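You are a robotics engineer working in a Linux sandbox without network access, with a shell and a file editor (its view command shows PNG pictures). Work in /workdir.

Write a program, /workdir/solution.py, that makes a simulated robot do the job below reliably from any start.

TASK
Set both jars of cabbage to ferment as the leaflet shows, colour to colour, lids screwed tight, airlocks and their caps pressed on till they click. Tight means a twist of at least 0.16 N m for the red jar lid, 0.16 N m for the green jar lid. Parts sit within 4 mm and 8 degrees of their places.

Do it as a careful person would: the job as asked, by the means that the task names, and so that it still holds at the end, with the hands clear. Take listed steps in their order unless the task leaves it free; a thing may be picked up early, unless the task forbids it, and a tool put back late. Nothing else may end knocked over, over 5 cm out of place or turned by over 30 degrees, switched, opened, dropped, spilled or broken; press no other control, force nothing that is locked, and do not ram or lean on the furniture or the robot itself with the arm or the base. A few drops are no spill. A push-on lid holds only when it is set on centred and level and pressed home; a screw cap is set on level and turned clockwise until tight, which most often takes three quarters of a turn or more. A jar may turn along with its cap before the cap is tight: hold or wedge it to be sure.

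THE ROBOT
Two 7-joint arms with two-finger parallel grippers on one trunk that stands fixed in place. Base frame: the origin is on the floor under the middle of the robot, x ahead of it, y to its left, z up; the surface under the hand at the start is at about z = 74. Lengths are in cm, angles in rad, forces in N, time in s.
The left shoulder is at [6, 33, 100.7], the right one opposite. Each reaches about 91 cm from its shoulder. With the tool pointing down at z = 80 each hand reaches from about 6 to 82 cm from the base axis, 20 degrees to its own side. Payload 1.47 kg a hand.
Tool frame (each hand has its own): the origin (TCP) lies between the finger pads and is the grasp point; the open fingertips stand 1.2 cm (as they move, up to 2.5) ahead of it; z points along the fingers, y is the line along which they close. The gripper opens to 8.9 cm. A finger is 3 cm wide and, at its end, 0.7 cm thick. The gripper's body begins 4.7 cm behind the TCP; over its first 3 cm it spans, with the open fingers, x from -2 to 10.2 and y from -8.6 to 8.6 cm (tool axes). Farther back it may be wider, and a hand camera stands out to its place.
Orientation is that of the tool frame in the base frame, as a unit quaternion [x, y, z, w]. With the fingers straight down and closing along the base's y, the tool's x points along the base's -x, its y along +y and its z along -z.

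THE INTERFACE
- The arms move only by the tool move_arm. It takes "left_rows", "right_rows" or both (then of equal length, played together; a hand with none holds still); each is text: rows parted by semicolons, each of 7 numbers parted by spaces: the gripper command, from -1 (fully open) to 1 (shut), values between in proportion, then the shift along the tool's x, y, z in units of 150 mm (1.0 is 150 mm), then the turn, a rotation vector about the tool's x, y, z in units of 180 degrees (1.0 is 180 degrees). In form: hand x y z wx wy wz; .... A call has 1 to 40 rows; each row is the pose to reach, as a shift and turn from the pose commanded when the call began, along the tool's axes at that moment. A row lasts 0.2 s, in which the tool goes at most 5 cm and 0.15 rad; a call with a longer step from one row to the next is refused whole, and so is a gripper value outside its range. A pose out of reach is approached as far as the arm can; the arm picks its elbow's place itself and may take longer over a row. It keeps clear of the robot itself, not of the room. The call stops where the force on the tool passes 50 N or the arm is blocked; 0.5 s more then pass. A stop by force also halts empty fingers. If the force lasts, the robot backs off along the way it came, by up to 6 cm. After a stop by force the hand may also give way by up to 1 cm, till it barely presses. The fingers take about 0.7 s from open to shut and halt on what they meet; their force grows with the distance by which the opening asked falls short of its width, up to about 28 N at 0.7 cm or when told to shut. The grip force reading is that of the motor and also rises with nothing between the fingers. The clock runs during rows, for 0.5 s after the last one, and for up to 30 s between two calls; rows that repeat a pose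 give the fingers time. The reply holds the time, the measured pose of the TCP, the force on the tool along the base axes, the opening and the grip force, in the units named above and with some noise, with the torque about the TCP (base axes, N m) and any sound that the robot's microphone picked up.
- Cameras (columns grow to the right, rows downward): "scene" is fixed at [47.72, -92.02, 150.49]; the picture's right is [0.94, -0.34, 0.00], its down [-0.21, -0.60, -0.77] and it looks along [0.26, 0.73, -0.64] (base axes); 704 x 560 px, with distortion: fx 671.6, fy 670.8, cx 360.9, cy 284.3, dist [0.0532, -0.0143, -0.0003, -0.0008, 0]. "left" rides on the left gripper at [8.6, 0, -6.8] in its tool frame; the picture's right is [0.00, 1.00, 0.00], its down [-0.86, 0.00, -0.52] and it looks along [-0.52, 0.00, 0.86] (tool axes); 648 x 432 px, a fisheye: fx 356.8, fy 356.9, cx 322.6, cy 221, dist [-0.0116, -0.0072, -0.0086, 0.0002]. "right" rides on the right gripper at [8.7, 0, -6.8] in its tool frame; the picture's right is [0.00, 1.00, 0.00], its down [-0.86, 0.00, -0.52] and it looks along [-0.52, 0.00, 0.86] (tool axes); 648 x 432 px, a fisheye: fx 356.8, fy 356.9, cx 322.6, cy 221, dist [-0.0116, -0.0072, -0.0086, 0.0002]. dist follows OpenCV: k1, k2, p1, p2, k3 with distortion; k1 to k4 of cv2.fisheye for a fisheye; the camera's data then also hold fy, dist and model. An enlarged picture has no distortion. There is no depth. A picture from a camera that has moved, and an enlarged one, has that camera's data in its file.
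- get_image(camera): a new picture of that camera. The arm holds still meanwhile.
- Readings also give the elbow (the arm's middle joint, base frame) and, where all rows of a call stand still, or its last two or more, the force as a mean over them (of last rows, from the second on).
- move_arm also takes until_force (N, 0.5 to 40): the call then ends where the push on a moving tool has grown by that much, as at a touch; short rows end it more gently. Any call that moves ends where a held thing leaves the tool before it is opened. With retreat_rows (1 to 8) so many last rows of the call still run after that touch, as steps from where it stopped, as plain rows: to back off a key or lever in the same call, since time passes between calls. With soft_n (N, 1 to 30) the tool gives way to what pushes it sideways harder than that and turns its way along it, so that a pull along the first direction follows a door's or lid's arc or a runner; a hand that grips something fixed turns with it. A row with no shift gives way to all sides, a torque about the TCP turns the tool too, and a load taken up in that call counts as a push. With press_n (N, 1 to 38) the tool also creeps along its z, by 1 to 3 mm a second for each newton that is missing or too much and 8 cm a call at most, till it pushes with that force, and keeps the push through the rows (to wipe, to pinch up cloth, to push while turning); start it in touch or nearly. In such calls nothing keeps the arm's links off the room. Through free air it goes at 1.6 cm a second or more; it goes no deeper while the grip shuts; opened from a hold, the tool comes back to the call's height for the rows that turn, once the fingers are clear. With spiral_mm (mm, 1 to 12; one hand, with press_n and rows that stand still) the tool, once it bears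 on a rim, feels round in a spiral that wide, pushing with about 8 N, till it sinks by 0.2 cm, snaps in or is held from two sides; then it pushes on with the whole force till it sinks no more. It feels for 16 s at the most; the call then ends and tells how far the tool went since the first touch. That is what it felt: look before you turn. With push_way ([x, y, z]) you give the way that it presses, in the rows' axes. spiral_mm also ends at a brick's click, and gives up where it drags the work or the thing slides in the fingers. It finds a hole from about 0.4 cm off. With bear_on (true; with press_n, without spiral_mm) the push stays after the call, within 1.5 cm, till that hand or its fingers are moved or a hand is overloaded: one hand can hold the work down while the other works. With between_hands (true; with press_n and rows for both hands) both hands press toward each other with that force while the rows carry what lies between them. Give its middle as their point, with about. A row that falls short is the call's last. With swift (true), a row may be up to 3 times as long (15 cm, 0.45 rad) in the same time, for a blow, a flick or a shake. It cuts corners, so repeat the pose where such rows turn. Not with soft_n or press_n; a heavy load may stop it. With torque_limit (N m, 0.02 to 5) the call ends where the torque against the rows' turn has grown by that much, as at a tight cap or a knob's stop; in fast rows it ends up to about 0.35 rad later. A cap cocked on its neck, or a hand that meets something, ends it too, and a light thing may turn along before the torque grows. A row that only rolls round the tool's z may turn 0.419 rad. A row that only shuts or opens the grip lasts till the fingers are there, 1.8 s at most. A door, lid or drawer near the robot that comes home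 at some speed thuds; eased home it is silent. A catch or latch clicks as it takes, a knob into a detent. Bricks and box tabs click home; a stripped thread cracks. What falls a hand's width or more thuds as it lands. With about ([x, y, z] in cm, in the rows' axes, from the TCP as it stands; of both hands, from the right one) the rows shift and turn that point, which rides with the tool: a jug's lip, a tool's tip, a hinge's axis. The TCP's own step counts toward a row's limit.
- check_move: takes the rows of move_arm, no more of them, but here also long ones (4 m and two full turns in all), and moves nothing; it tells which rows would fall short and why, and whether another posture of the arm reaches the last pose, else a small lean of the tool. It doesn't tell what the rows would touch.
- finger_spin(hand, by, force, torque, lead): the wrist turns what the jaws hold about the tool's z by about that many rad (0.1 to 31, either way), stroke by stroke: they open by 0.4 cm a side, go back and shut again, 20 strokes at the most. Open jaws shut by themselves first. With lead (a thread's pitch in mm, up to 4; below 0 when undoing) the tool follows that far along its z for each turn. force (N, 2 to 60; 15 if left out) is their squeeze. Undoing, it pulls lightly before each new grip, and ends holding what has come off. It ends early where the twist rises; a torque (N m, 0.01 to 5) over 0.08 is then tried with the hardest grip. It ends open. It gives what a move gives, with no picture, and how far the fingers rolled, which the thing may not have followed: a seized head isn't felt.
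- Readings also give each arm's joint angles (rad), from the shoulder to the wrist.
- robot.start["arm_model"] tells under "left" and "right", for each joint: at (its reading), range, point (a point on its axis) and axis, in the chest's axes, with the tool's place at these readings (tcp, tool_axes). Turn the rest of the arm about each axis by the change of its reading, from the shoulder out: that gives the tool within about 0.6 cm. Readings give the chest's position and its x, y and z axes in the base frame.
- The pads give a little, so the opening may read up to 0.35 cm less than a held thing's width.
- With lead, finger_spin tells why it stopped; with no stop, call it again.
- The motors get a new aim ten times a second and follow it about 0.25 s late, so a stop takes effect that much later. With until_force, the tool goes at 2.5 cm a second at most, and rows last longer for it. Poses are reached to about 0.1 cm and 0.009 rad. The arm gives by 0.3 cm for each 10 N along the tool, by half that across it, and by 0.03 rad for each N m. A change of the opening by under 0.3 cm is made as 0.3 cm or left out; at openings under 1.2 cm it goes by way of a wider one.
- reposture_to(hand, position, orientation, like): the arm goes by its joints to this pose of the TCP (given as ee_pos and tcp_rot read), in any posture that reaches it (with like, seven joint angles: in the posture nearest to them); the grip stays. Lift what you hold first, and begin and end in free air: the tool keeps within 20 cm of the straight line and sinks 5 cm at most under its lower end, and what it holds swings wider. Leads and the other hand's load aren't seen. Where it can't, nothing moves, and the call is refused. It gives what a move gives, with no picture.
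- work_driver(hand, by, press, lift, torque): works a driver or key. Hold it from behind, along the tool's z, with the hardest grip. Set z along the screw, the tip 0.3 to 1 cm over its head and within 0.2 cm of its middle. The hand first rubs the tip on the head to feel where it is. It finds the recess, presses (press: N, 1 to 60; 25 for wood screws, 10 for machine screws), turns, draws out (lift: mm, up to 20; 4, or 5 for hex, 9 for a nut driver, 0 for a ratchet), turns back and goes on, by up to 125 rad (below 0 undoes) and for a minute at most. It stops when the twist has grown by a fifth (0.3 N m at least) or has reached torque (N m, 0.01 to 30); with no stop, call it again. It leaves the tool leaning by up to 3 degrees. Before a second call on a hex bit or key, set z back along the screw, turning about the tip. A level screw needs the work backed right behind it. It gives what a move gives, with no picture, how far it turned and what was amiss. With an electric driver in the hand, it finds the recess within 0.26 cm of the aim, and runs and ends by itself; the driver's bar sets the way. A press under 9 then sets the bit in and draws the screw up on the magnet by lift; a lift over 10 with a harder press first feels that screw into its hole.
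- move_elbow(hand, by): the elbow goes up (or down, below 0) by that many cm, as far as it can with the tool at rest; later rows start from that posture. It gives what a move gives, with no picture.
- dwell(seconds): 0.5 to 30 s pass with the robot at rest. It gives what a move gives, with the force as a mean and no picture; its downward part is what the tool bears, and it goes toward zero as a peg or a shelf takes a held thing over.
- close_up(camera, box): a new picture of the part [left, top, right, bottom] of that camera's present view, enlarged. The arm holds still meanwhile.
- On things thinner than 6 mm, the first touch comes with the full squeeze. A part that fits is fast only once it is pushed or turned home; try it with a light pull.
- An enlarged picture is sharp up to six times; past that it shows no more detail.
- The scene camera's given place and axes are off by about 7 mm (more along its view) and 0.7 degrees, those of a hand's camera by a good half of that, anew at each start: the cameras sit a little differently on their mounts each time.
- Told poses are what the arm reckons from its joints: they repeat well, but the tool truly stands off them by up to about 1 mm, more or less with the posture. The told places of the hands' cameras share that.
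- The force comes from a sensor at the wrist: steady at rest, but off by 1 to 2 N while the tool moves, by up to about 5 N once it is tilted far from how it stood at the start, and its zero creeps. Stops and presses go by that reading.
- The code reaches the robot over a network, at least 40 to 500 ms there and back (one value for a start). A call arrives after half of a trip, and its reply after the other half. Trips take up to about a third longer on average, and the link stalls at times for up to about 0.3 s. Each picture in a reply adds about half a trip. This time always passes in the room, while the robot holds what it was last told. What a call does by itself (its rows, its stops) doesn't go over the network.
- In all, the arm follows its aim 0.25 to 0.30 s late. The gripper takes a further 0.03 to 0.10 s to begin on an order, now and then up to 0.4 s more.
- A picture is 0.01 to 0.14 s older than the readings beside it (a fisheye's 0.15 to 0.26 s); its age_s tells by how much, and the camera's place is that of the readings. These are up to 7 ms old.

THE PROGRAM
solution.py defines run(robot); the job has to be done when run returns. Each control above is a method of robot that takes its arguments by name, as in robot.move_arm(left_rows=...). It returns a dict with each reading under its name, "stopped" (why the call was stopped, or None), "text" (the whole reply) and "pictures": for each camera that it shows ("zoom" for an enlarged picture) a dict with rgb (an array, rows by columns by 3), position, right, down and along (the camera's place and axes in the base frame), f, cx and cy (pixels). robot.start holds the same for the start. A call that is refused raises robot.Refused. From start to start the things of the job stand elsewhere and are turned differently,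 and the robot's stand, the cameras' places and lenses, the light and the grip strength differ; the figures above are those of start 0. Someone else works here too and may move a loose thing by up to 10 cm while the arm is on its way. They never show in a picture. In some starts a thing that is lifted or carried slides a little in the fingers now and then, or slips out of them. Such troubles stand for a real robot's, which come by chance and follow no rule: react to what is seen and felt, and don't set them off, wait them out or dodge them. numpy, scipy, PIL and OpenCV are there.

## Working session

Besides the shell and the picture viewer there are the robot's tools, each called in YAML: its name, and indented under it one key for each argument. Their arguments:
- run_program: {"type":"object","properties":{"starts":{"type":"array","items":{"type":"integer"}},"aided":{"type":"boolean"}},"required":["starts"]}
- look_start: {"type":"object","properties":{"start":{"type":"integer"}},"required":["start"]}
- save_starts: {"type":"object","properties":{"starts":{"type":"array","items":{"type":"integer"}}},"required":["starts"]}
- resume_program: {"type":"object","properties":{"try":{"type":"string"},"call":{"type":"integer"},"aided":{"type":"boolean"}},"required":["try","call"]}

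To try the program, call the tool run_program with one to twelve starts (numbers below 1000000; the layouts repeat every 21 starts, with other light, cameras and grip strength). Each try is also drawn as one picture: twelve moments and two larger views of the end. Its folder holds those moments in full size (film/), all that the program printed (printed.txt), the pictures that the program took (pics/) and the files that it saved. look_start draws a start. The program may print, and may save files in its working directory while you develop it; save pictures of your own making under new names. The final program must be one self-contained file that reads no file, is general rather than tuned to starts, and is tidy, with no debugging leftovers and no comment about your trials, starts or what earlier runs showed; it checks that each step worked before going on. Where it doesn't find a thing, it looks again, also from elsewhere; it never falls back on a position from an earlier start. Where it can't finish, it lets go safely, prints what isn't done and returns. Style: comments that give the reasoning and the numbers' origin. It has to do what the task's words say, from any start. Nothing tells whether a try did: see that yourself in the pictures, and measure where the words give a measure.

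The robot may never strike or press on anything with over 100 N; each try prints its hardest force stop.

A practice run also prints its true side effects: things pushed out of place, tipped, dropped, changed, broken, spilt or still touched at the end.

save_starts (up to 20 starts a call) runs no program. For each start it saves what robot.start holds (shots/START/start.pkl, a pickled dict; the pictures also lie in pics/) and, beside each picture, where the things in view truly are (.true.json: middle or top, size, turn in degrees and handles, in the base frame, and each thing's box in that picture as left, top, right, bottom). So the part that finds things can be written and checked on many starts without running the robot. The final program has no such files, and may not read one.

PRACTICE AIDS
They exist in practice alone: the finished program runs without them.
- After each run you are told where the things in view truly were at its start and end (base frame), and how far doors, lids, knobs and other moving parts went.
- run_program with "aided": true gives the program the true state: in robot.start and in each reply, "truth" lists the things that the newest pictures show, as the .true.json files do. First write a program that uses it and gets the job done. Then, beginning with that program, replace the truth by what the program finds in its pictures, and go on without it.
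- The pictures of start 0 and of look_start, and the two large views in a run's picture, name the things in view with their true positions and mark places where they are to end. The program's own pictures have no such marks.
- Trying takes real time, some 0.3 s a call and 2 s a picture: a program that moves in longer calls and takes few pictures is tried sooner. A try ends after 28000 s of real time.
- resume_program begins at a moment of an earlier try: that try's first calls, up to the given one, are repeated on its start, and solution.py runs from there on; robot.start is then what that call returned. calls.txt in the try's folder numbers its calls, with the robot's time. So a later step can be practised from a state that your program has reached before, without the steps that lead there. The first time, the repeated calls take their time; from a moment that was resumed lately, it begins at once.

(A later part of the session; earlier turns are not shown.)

View /tmp/a.png

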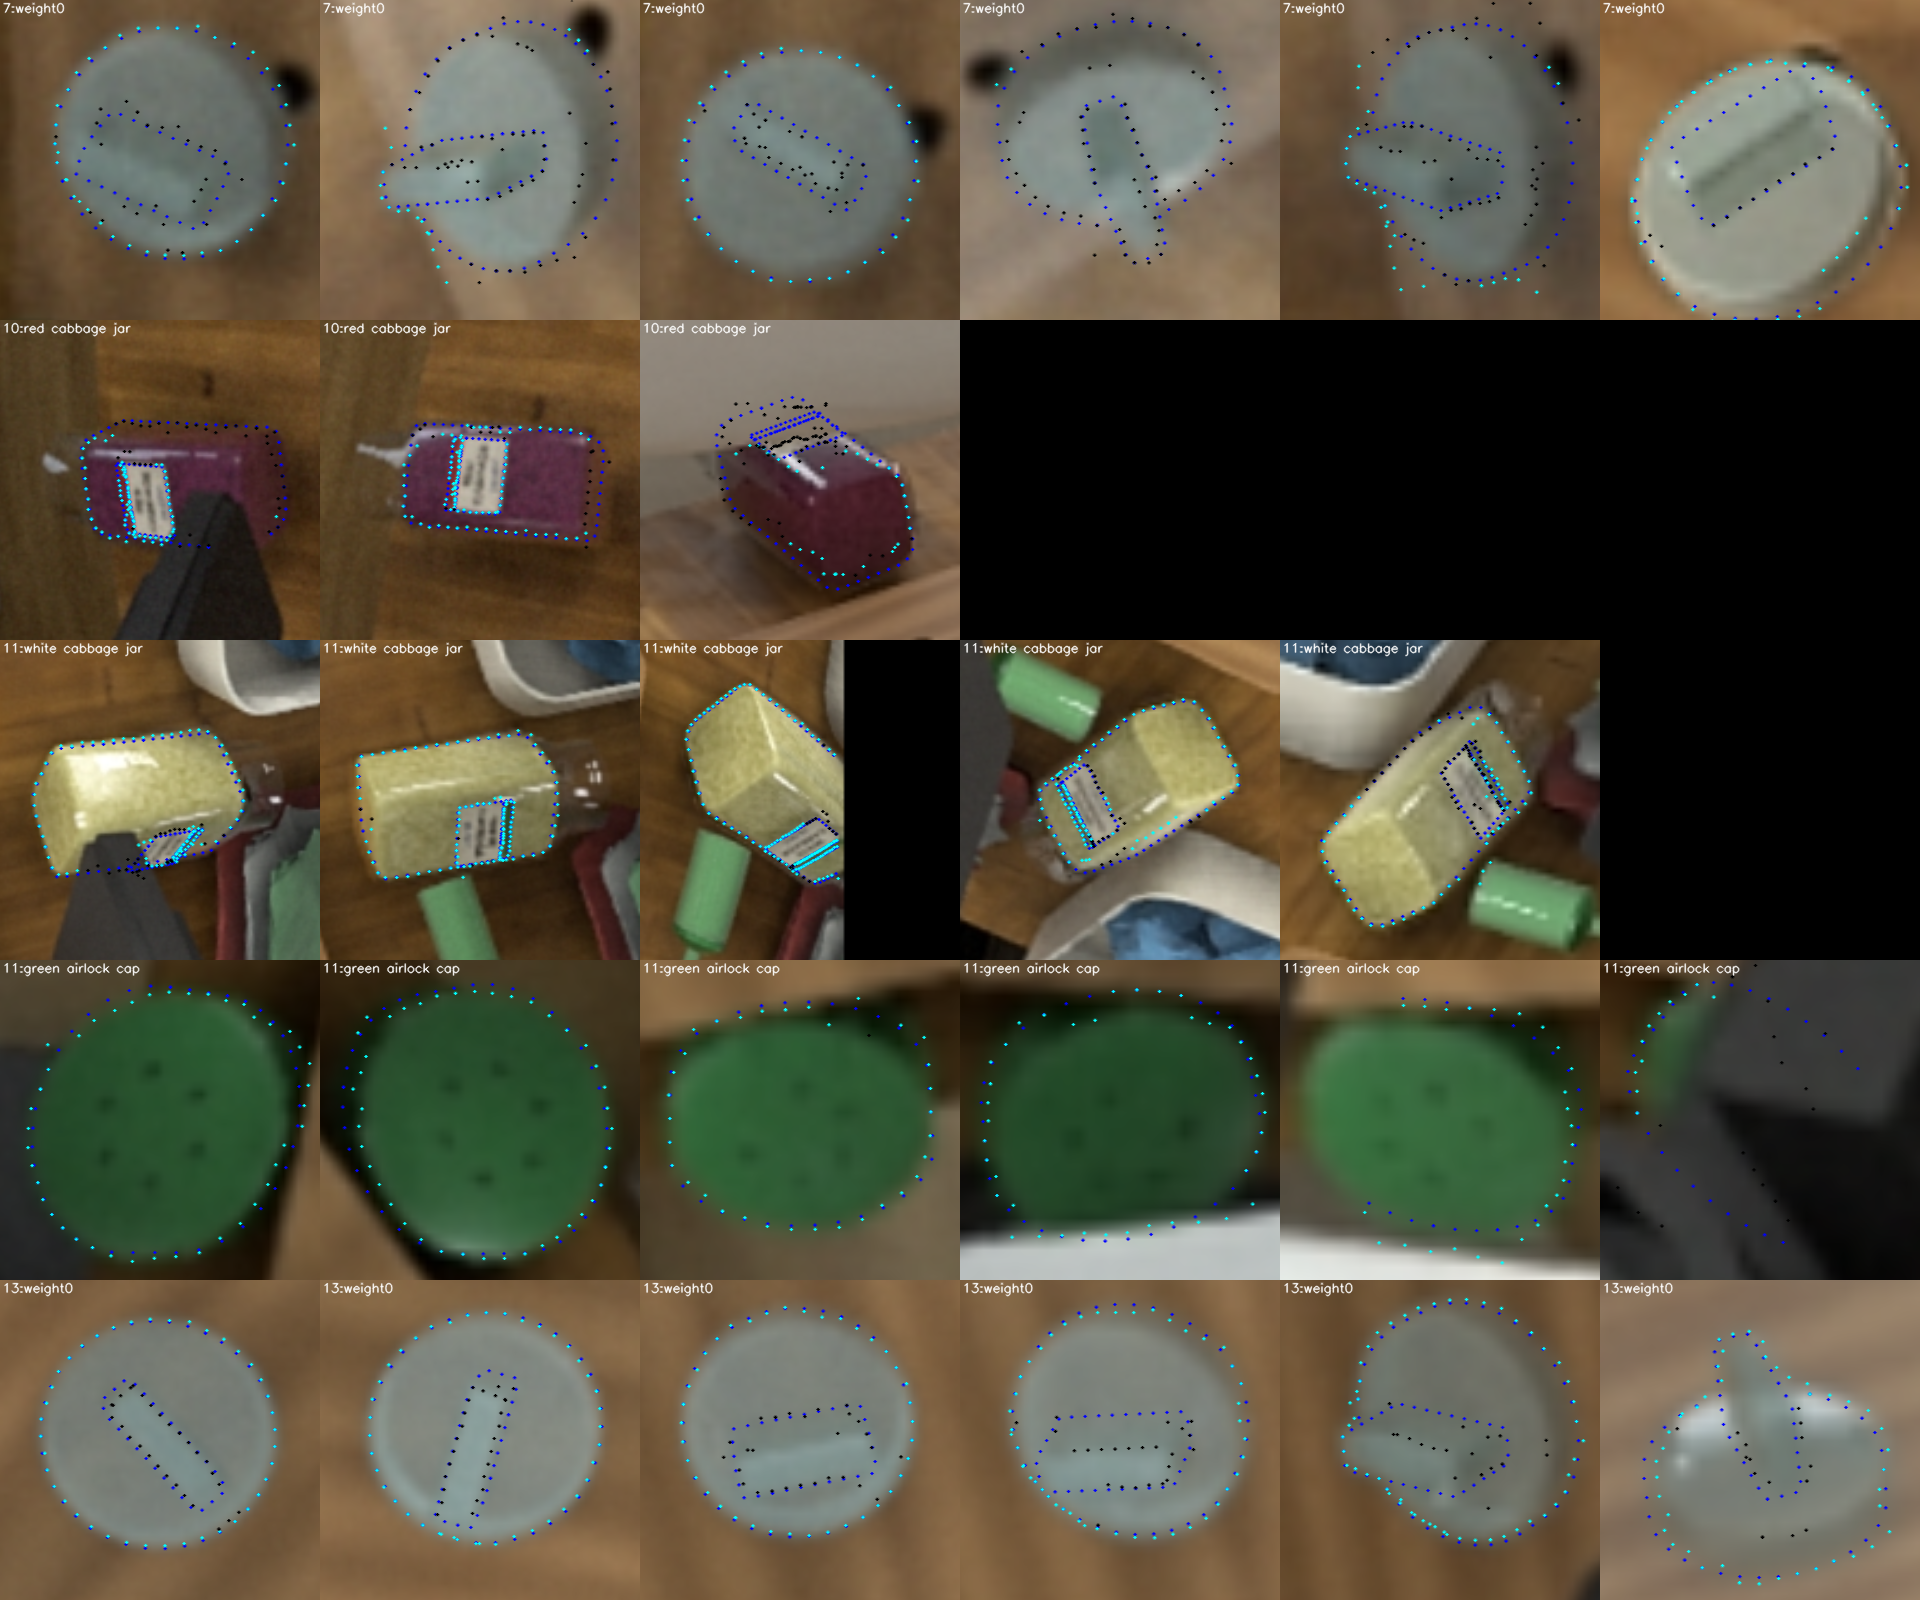

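```bash
cd /workdir && ls && ls src dev && cat src/a_geometry.py src/b_calibrate.py
```

```text
data
dev
pics
runs
shots
solution.py
src
start0
dev:
all.sh
collect.py
det.py
dims.py
exp1.py
exp2.py
exp3.py
exp_base.py
kin0.py
lib.py
mont.py
show.py

src:
a_geometry.py
b_calibrate.py
c_shapes.py
d_vision.py
e_search.py
import time

import cv2
import numpy as np
from scipy import ndimage
from scipy.optimize import least_squares
from scipy.spatial.transform import Rotation

TABLE = 74.0
SIDE = {"left": 1, "right": -1}
UP = np.array([0.0, 0.0, 1.0])


# ---------------------------------------------------------------- geometry

def unit(v):
    v = np.asarray(v, float)
    return v / np.maximum(np.linalg.norm(v, axis=-1, keepdims=True), 1e-12)


def pose(rot=np.eye(3), at=(0, 0, 0)):
    """4 x 4 pose; both arguments may be stacks."""
    rot, at = np.asarray(rot, float), np.asarray(at, float)
    out = np.zeros(np.broadcast_shapes(rot.shape[:-2], at.shape[:-1]) + (4, 4))
    out[..., :3, :3], out[..., :3, 3], out[..., 3, 3] = rot, at, 1
    return out


def turn(axis, angle):
    """Pose(s) turned about axis 0, 1 or 2."""
    angle = np.asarray(angle, float)
    i, j = (axis + 1) % 3, (axis + 2) % 3
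    out = np.tile(np.eye(4), angle.shape + (1, 1))
    out[..., i, i] = out[..., j, j] = np.cos(angle)
    out[..., j, i], out[..., i, j] = np.sin(angle), -np.sin(angle)
    return out


def inverse(T):
    rot = np.swapaxes(T[..., :3, :3], -1, -2)
    return pose(rot, -(rot @ T[..., :3, 3:])[..., 0])


def shifted(T, by):
    return pose(T[..., :3, :3], T[..., :3, 3] + by)


def apply(T, points):
    """Points (n x 3) carried by pose(s) T."""
    return np.asarray(points, float) @ np.swapaxes(T[..., :3, :3], -1, -2) + T[..., None, :3, 3]


def nudge(v):
    """Pose from a shift and a rotation vector."""
    return pose(Rotation.from_rotvec(v[3:]).as_matrix(), v[:3])


def offset(A, B):
    """Shift and rotation vector that lead from pose A to pose B, in A's axes."""
    D = inverse(A) @ B
    return np.r_[D[:3, 3], Rotation.from_matrix(D[:3, :3]).as_rotvec()]


def frame(z, x_hint, at=(0, 0, 0)):
    """Pose(s) with the given z axis and the x axis nearest to x_hint."""
    z = unit(z)
    y = unit(np.cross(z, x_hint))
    return pose(np.stack([np.cross(y, z), y, np.broadcast_to(z, y.shape)], -1), at)


def angle_between(a, b):
    return np.arccos(np.clip(np.sum(unit(a) * unit(b), -1), -1, 1))


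class Arm:
    """Kinematics of one arm with its third joint at zero.

    That keeps the elbow straight above the line from shoulder to wrist, so it
    never swings out toward whatever stands beside the robot. The link lengths
    are those of robot.start["arm_model"] with all joints turned to zero.
    """
    UPPER = np.array([5.25, 0, 29.3])
    FORE = np.array([-7.75, 0, 34.25])
    HAND = np.array([-7.6, 0, 24.7])
    FLIP = turn(2, np.pi)
    STRETCH = 64.7   # shoulder to wrist; the straight arm measures 64.9

    def __init__(self, hand, start):
        self.shoulder = np.add(start["arm_model"][hand]["point"][0], start["chest position"])
        self.signs = np.where(np.arange(7) % 2, 1, -SIDE[hand])

    def forward(self, q):
        """Tool pose(s), elbow and wrist for joint angles q."""
        q = np.asarray(q) * self.signs
        elbow = (pose(at=self.shoulder) @ turn(2, q[..., 0]) @ turn(1, q[..., 1])
                 @ turn(2, q[..., 2]) @ pose(at=self.UPPER))
        wrist = elbow @ turn(1, q[..., 3]) @ pose(at=self.FORE)
        tool = (wrist @ turn(2, q[..., 4]) @ turn(1, q[..., 5]) @ pose(at=self.HAND)
                @ turn(2, q[..., 6]) @ self.FLIP)
        return tool, elbow[..., :3, 3], wrist[..., :3, 3]

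    def solve(self, T):
        """Joint angles for tool pose(s) T, and a strain: 0 at ease, inf out of reach."""
        upper, fore = np.linalg.norm(self.UPPER), np.linalg.norm(self.FORE)
        upper_lean, fore_lean = (np.arctan2(v[0], v[2]) for v in (self.UPPER, self.FORE))
        z = T[..., :3, 2]
        flange = T[..., :3, 3] - self.HAND[2] * z - self.shoulder
        along = unit(flange)
        # The wrist lies beside the tool's axis, on the side that the forearm comes
        # from; the forearm in turn follows from the wrist. A few rounds settle both.
        for _ in range(14):
            aside = unit(along - np.sum(along * z, -1, keepdims=True) * z)
            wrist = flange + self.HAND[0] * aside
            span = np.linalg.norm(wrist, axis=-1)
            bend = np.arccos(np.clip((span**2 - upper**2 - fore**2) / (2 * upper * fore), -1, 1))
            heading = np.arctan2(wrist[..., 1], wrist[..., 0])
            lift = (np.arccos(wrist[..., 2] / span) - upper_lean
                    - np.arctan2(fore * np.sin(bend), upper + fore * np.cos(bend)))
            elbow = bend + upper_lean - fore_lean
            slope = np.sin(lift + elbow)
            before, along = along, np.stack(
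                [slope * np.cos(heading), slope * np.sin(heading), np.cos(lift + elbow)], -1)
        M = turn(1, -lift - elbow) @ turn(2, -heading) @ T @ self.FLIP
        twist = np.arctan2(M[..., 1, 2], M[..., 0, 2])
        nod = np.arccos(np.clip(M[..., 2, 2], -1, 1))
        roll = np.arctan2(M[..., 2, 1], -M[..., 2, 0])
        q = np.stack([heading, lift, 0 * lift, elbow, twist, nod, roll], -1) * self.signs
        # Well inside the joints' ranges, off the straight wrist, the elbow ahead of the trunk.
        fine = ((span < self.STRETCH) & (np.linalg.norm(along - before, axis=-1) < 0.01)
                & (lift > -0.6) & (elbow < 2.75) & (np.abs(heading) < 1.2)
                & (np.abs(twist) < 2.2) & (nod > 0.3) & (nod < 2.45) & (np.abs(roll) < 2.85))
        strain = (np.maximum(span - 62.5, 0) ** 2 * 0.3 + np.maximum(0.6 - nod, 0) * 3
                  + np.maximum(nod - 2.1, 0) * 2 + np.maximum(np.abs(roll) - 1.9, 0)
                  + np.maximum(np.abs(twist) - 1.2, 0) + 0.03 * np.abs(roll))
        return q, np.where(fine, strain, np.inf)


class View:
    """A picture with its camera: pose T (x right, y down, z along) and lens."""

    def __init__(self, picture, camera, carrier=None):
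        self.camera, self.rgb = camera, picture["rgb"]
        self.gain = np.ones(3) / 255
        self.hidden = np.zeros(self.rgb.shape[:2], np.uint8)
        self.T = frame(picture["along"], picture["right"], picture["position"])
        self.carrier = self.T if carrier is None else carrier   # the tool that the camera rides on
        self.mount = inverse(self.carrier) @ self.T
        self.f = np.array([picture["f"], picture.get("fy", picture["f"])])
        self.centre = np.array([picture["cx"], picture["cy"]]) - 0.5   # told from the corner
        self.fisheye = picture.get("model") == "fisheye"
        self.dist = np.array(picture.get("dist", np.zeros(5)), float)
        self.size = np.array(self.rgb.shape[1::-1])

    def correct(self, error):
        """Take the camera's mounting error (a pose in its carrier's frame) into account."""
        self.T = self.carrier @ error @ self.mount
        return self

    def bend(self, local):
        """Pixels of points given in the camera's own axes."""
        k = self.dist
        if self.fisheye:
            r = np.maximum(np.hypot(local[..., 0], local[..., 1]), 1e-9)
            a = np.minimum(np.arctan2(r, local[..., 2]), 1.35)   # beyond the corners
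            b = a * a
            scale = a * (1 + b * (k[0] + b * (k[1] + b * (k[2] + b * k[3])))) / r
        else:
            depth = np.maximum(local[..., 2], 1e-3)
            b = np.minimum((local[..., 0] ** 2 + local[..., 1] ** 2) / depth**2, 1)
            scale = (1 + b * (k[0] + b * k[1])) / depth   # the tangential terms stay under a pixel
        return local[..., :2] * scale[..., None] * self.f + self.centre

    def project(self, points):
        return self.bend((np.asarray(points) - self.T[:3, 3]) @ self.T[:3, :3])

    def local_rays(self, pixels):
        K = np.array([[self.f[0], 0, self.centre[0]], [0, self.f[1], self.centre[1]], [0, 0, 1]])
        undistort = cv2.fisheye.undistortPoints if self.fisheye else cv2.undistortPoints
        flat = undistort(np.array(pixels, float).reshape(-1, 1, 2), K, self.dist)[:, 0]
        return unit(np.c_[flat, np.ones(len(flat))])

    def on_level(self, pixels, z):
        """Where the pixels' rays meet the level z."""
        rays = self.local_rays(pixels) @ self.T[:3, :3].T
        return self.T[:3, 3] + rays * ((z - self.T[2, 3]) / np.minimum(rays[:, 2:], -1e-3))

    def shows(self, pixels, margin=0):
        return np.all((pixels >= margin) & (pixels <= self.size - 1 - margin), -1)


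# ------------------------------------------------------------- calibration

def calibrate(views):
    """Mounting error of each camera, from features that two pictures share.

    The errors are chosen so that the two rays to a feature meet. Rolling the wrist
    between pictures reveals the sideways error; the height comes from the features
    that lie on the table top.
    """
    sift = cv2.SIFT_create(1500, contrastThreshold=0.01, enable_precise_upscale=True)
    matcher = cv2.BFMatcher()
    features, pairs = [], []
    for view in views:
        keys, codes = sift.detectAndCompute(cv2.cvtColor(view.rgb, cv2.COLOR_RGB2GRAY), None)
        features.append((view.local_rays(cv2.KeyPoint_convert(keys)), codes))
    for i, (rays, codes) in enumerate(features):
        for j, (other_rays, other_codes) in enumerate(features[:i]):
            pairs += [(i, j, *rays[a.queryIdx], *other_rays[a.trainIdx])
                      for a, b in matcher.knnMatch(codes, other_codes, 2)
                      if a.distance < 0.8 * b.distance]
    pairs = np.array(pairs)
    first, second = pairs[:, :2].astype(int).T
    places = {view.camera: pose(at=view.mount[:3, 3]) for view in views}

    def errors(x):
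        return {camera: place @ nudge(v) @ inverse(place)
                for (camera, place), v in zip(places.items(), x.reshape(-1, 6))}

    def meeting(x):
        error = errors(x)
        T = np.array([view.correct(error[view.camera]).T for view in views])
        a = (T[first, :3, :3] @ pairs[:, 2:5, None])[..., 0]
        b = (T[second, :3, :3] @ pairs[:, 5:8, None])[..., 0]
        base, normal = T[second, :3, 3] - T[first, :3, 3], np.cross(a, b)
        spread = np.linalg.norm(normal, axis=1) + 1e-9
        far = np.sum(np.cross(base, b) * normal, 1) / spread**2
        return np.sum(base * normal, 1) / spread, T[first, 2, 3] + far * a[:, 2] - TABLE, spread

    x = np.zeros(6 * len(places))
    expected = np.tile([0.5] * 3 + [0.008] * 3, len(places))
    for gate in (3.0, 0.8, 0.35, 0.25):
        gap, height, spread = meeting(x)
        matched = (np.abs(gap) < gate) & (height > -3) & (height < 28)
        on_table = matched & (np.abs(height) < 0.7) & (spread > 0.3) & (gate < 0.5)

        def residuals(x):
            gap, height, _ = meeting(x)
            r = np.r_[gap[matched], (height * spread)[on_table] * 2] * 4 / gate
            return np.r_[np.sign(r) * np.sqrt(np.log1p(r * r)) * gate * 2, x / expected]

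        x = least_squares(residuals, x, x_scale=expected).x
    meeting(x)
    return errors(x)
```

```bash
cd /workdir && cat src/c_shapes.py src/d_vision.py
```

```text
# ------------------------------------------------------------------ shapes

class Piece:
    """A convex piece: a rectangle of half sides `flats`, grown by a radius at each height.

    `colour` is what the cameras look for ("own": the colour of the set; None: clear glass
    or plain wood). A piece that `faces` some way shows from that side only.
    """

    def __init__(self, colour, profile, flats=(0, 0), at=(0, 0, 0), lean=0.0, faces=None):
        self.colour, self.flats, self.faces = colour, np.array(flats, float), faces
        self.place = pose(at=at) @ turn(0, lean)
        radii, heights = np.array(profile, float).T
        self.radius, self.low, self.high = radii.max(), heights.min(), heights.max()
        around = (np.arange(48) + 0.5) * np.pi / 24
        ring = np.c_[np.cos(around), np.sin(around)]
        self.points = apply(self.place, np.unique(np.vstack(
            [np.c_[np.sign(ring) * flats + r * ring, np.full(48, z)] for r, z in profile]), axis=0))
        self.solid = min(self.high - self.low, self.radius + self.flats.min()) > 0   # else a print
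        self.within = inverse(self.place)

    def distance(self, points):
        x, y, z = apply(self.within, points).T
        x, y = np.abs(x) - self.flats[0], np.abs(y) - self.flats[1]
        return corner(corner(x, y) - self.radius, np.maximum(z - self.high, self.low - z))


def corner(a, b):
    """Signed distance from a corner, given those from its two sides."""
    return np.hypot(np.maximum(a, 0), np.maximum(b, 0)) + np.minimum(np.maximum(a, b), 0)


# The set's parts as measured in enlarged pictures, in cm. Each has its origin in the
# middle of its foot and its z axis up when it is in use.
POCKET = 6.2   # from the stand's middle, red at -x
SHAPES = {
    "jar": [Piece("cabbage", [(1.04, 0.6), (1.04, 10.1)], (1.67, 1.67)),
            Piece(None, [(1.5, 0), (1.5, 11.0)], (1.5, 1.5)),
            Piece(None, [(2.65, 11.0), (2.65, 13.7)])]
           + [Piece(colour, [(0, low), (0, high)], (1.9, 0), (0, 3 * s, 0), faces=(0, s, 0))
              for colour, low, high in (("grey", 4.5, 7.0), ("own", 7.0, 7.5)) for s in (1, -1)],
    "weight": [Piece("grey", [(2.09, 0), (2.19, 0.1), (2.19, 1.06), (2.09, 1.16)]),
               Piece("grey", [(0.1, 1.16), (0.1, 3.0), (0.01, 3.1)], (1.15, 0.26), faces=UP)],
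    "lid": [Piece("own", [(2.98, 0.02), (2.98, 1.72), (2.88, 1.82)]),
            Piece("dark", [(0.95, 1.8), (0.95, 2.52), (0.85, 2.62)], faces=UP)],
    "airlock": [Piece("own", [(0.78, 1.1), (1.6, 1.7), (1.58, 7.08)]),
                Piece("own", [(0.29, 0), (0.42, 0.2), (0.42, 1.1)], faces=-UP)],
    "float": [Piece("grey", [(1.085, 0.03), (1.085, 3.77), (0.1, 3.9)])],
    "cap": [Piece("own", [(1.9, 0), (1.91, 1.3), (0.1, 1.44)])],
    "stand": [Piece(colour, [(0.7, 3.2)], at=(x, y, 0), faces=UP)
              for colour, x in (("red", -POCKET), ("green", POCKET)) for y in (-4.4, 4.4)]
             + [Piece(None, [(1.0, 0), (1.0, 3.2)], (11.5, 4.5))],
    "board": [Piece("board", [(1.5, 0), (1.5, 1.6)], (11.25, 13.5))],
    "leaflet": [Piece("grey", [(0, 0.8)], (21, 5), (0, 5, 0), faces=-UP),   # the table that it hides
                Piece("grey", [(0.1, 0), (0.1, 30.5)], (20.9, 0), lean=-np.pi / 6),
                Piece(None, [(0.1, 0), (0.1, 12)], (20.9, 5), (0, 14, 0))],
}
CABBAGE = {"red": "purple", "green": "pale"}


class Thing:
    """Something on the table, of a kind in SHAPES, at the pose T."""

    def __init__(self, kind, colour=None, T=None):
        self.kind, self.colour, self.T = kind, colour, T
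        self.pieces = SHAPES[kind]
        self.solids = [piece for piece in self.pieces if piece.solid]
        names = {"own": colour, "cabbage": CABBAGE.get(colour)}
        self.marks = [(piece, names.get(piece.colour, piece.colour))
                      for piece in self.pieces if piece.colour]
        self.points = np.vstack([piece.points for piece in self.solids])
        self.middle = (self.points.min(0) + self.points.max(0)) / 2
        self.pivot = pose(at=(self.pieces[0].points.min(0) + self.pieces[0].points.max(0)) / 2)
        self.radius = np.linalg.norm(self.points - self.middle, axis=1).max()

    def __str__(self):
        return f"{self.colour} {self.kind}" if self.colour else self.kind

    @property
    def centre(self):
        return apply(self.T, [self.middle])[0]

    def distance(self, points):
        local = apply(inverse(self.T), points)
        return np.min([piece.distance(local) for piece in self.solids], axis=0)


def tip_ahead(opening):
    """How far the fingertips stand ahead of the TCP; they swing on links of 5.5 cm."""
    return np.sqrt(5.5**2 - (opening / 2 - 0.9) ** 2) - 3.0


def finger_blocks(opening):
    """Corners of the pads and of the thicker parts behind them, in the tool frame."""
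    tip, inner = tip_ahead(opening), opening / 2
    profiles = ((1.5, [(0, 0), (0.65, 0), (0, -4.5), (0.65, -4.5)]),
                (0.8, [(0, -1.4), (1.3, -1.4), (0, -5.5), (1.3, -5.5)]),
                (0.9, [(1.0, -3.8), (2.0, -4.2), (4.6, -7.5), (0.5, -8.0)]))
    return [np.array([(x, s * (inner + y), tip + z) for y, z in profile for x in (-half, half)])
            for half, profile in profiles for s in (1, -1)]


# ------------------------------------------------------------------ vision

# Hue ramps in degrees (none, full, full, none) once the table's colour is balanced.
HUES = {"purple": (-80, -60, -14, -3), "red": (-14, -7, 11, 19), "wood": (14, 21, 39, 45),
        "pale": (41, 49, 72, 90), "green": (70, 92, 152, 168)}
TABLE_TINT = np.array([1.38, 1.0, 0.535])   # red, green and blue of the table in neutral light


def likeness(rgb, colours):
    """How much each pixel (floats, 0 to 1) looks like each of the colours."""
    hue, saturation, value = cv2.split(cv2.cvtColor(rgb, cv2.COLOR_RGB2HSV))
    hue = np.where(hue > 240, hue - 360, hue)

    def ramp(x, none, full):
        return np.clip((x - none) / (full - none), 0, 1)

    def like(colour):
        if colour == "dark":
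            return ramp(value, 0.45, 0.32) * ramp(saturation, 0.45, 0.3)
        if colour == "grey":
            return ramp(saturation, 0.34, 0.2) * ramp(value, 0.2, 0.3)
        if colour == "board":   # pinker than the table
            return like("wood") * ramp(rgb[..., 2] / (rgb[..., 1] + 1e-3), 0.55, 0.69)
        a, b, c, d = HUES[colour]
        return (np.minimum(ramp(hue, a, b), ramp(hue, d, c))
                * ramp(saturation, 0.12, 0.22) * ramp(value, 0.06, 0.12))

    return np.stack([like(colour) for colour in colours], -1)


def colours_at(view, pixels):
    pixels = np.float32(pixels)
    return np.float32(cv2.remap(view.rgb, pixels, None, cv2.INTER_LINEAR) * view.gain)


def white_balance(views):
    """Gains that give the table, which fills most of these pictures, its usual colour."""
    spots = np.stack(np.meshgrid(np.arange(46.0, 90), np.arange(-62.0, 50), [TABLE]), -1)[:, :, 0]
    samples = []
    for view in views:
        pixels = view.project(spots)
        x, y = pixels[view.shows(pixels)].astype(int).T
        samples.append(view.rgb[y, x] + 1.0)
    samples = np.vstack(samples)
    ratios = samples / samples[:, 1:2]
    ratios = ratios[ratios[:, 2] < np.percentile(ratios[:, 2], 40)]   # neither boards nor glare
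    return TABLE_TINT / np.median(ratios, 0) / 255


def cover(view, blocks):
    """Marks the parts of the picture that these convex sets of points hide."""
    for block in blocks:
        pixels = view.project((block[:, None] + block[::1 + len(block) // 8]).reshape(-1, 3) / 2)
        hull = cv2.convexHull(np.int32(np.clip(pixels, -5000, 5000)))
        cv2.fillConvexPoly(view.hidden, hull, 1)
        cv2.polylines(view.hidden, [hull], True, 1, int(view.f[0] / 30))


def in_sight(view, pixels):
    x, y = np.clip(pixels, 0, view.size - 1).astype(int).T
    return view.shows(pixels, 2) & (view.hidden[y, x].T == 0)


def outline(thing, T, view):
    """Points on the thing's outline as the view sees it, with outward normals and colours."""
    eye = (view.T[:3, 3] - T[:3, 3]) @ T[:3, :3]
    axes = T[:3, :3].T @ view.T[:3, :3]

    def flat(points):
        local = (points - eye) @ axes
        return np.float32(local[:, :2] / np.maximum(local[:, 2:], 0.1))

    rims = []
    for index, (piece, _) in enumerate(thing.marks):
        in_front = piece.faces is not None and unit(eye - piece.points[0]) @ piece.faces > 0.3
        if in_front or piece.solid:
            hull = cv2.convexHull(flat(piece.points), returnPoints=False)[:, 0]
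            rims.append((index, in_front, piece.points[np.r_[hull, hull[0]]]))
    out = []
    for index, in_front, rim in rims:
        along = np.r_[0, np.cumsum(np.linalg.norm(np.diff(flat(rim), axis=0), axis=1))]
        count = int(4 + 9 * np.sqrt(along[-1] * np.linalg.norm(eye - rim[0])))
        stops = np.interp((np.arange(count) + 0.5) / count * along[-1], along, np.arange(len(rim)))
        edge = np.minimum(stops.astype(int), len(rim) - 2)
        tangent = rim[edge + 1] - rim[edge]
        points = rim[edge] + tangent * (stops - edge)[:, None]
        inner = np.zeros(count, bool)   # behind another piece
        for other, _, other_rim in rims:
            if other != index and not in_front and thing.marks[other][0].solid:
                corners = flat(other_rim)
                side = unit(np.diff(corners, axis=0)) @ [[0, -1], [1, 0]]
                inner |= np.all(flat(points) @ side.T < np.sum(corners[:-1] * side, 1) + 0.002, 1)
        out.append(np.c_[points, tangent, np.full(count, index), inner])
    out = np.vstack(out + [np.zeros((0, 8))])
    normals = unit(np.cross(out[:, 3:6], out[:, :3] - eye)) @ T[:3, :3].T
    points = apply(T, out[:, :3])
    keep = in_sight(view, view.project(points)) & (out[:, 7] == 0)
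    return points[keep], normals[keep], out[keep, 6].astype(int)


def find_edges(thing, T, view, reach):
    """Looks across the outline, `reach` cm each way, for the step from the thing's colour.

    Gives the outline's points and normals, how far out the edge lies, and how clear it is.
    """
    points, normals, marks = outline(thing, T, view)
    if len(points) == 0:
        return points, normals, np.zeros(0), np.zeros(0)
    pixel = np.linalg.norm(points[0] - view.T[:3, 3]) / view.f[0]
    step = max(reach / 8, 0.6 * pixel)
    across = points[:, None] + normals[:, None] * (np.arange(-11, 12) * step)[:, None]
    rgb = colours_at(view, view.project(across))
    names = sorted({colour for _, colour in thing.marks})
    rows = np.arange(len(points))
    like = likeness(rgb, names)[rows, :, np.array([names.index(c) for _, c in thing.marks])[marks]]
    like = (like[:, :-2] + like[:, 1:-1] + like[:, 2:]) / 3
    inside, outside = like[:, :-4], like[:, 4:]
    change = np.linalg.norm(rgb[:, 4:-2] - rgb[:, 2:-4], axis=-1)
    merit = np.sqrt(change) * (inside + 0.05) * (1.2 - outside) * (1 - (np.arange(-8, 9) / 14) ** 2)
    best = 1 + np.argmax(merit[:, 1:-1], 1)
    before, at, after = (change[rows, best + k] for k in (-1, 0, 1))
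    fraction = np.clip((after - before) / np.maximum(2 * (2 * at - before - after), 1e-3), -1, 1)
    clear = inside[rows, best] * np.maximum(1 - outside[rows, best], np.minimum(3 * at, 0.5))
    return points, normals, (best - 8 + fraction) * step, clear


def fit(thing, T, views, reaches=(1.0, 0.7, 0.5, 0.3, 0.2, 0.2), spread=(3, 3, 3, 1, 1, 1)):
    """Moves the pose T till the thing's outline lies on the pictures' edges.

    `spread` tells how far T may be off (cm and rad, in the thing's axes). Gives the pose
    and, for each point of the outline, how well the pictures bear it out (0 to 1).
    """
    first = pivot = T @ thing.pivot
    pull = np.diag(1 / np.square(spread))
    for reach in reaches:
        normal, right = pull.copy(), pull @ offset(pivot, first)
        agreed = []
        for view in views:
            points, normals, gaps, clear = find_edges(thing, T, view, reach)
            if len(gaps) < 8:
                continue
            noise = 0.03 + 0.7 * np.linalg.norm(pivot[:3, 3] - view.T[:3, 3]) / view.f[0]
            normals = normals @ T[:3, :3]
            J = np.c_[normals, np.cross((points - pivot[:3, 3]) @ T[:3, :3], normals)]
            # Each picture may be shifted as a whole by what is left of its camera's error.
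            shift = np.zeros(3)
            for _ in range(3):
                left = gaps - normals @ shift
                weights = clear / (1 + (left / (noise + reach / 4)) ** 2) ** 2 / noise**2
                A, b = J.T * weights @ J, J.T * weights @ gaps
                share = np.linalg.inv(A[:3, :3] + np.eye(3) / 0.06**2)
                shift = share @ b[:3]
            normal += A - A[:, :3] @ share @ A[:3]
            right += b - A[:, :3] @ shift
            agreed.append(clear * np.exp(-(left / (noise + 0.06)) ** 2 / 2 - shift @ shift / 0.5))
        if not agreed:
            return T, np.zeros(1)
        pivot = pivot @ nudge(np.linalg.solve(normal + np.diag([1, 1, 1, 30, 30, 30]), right))
        T = pivot @ inverse(thing.pivot)
    return T, np.concatenate(agreed)
```

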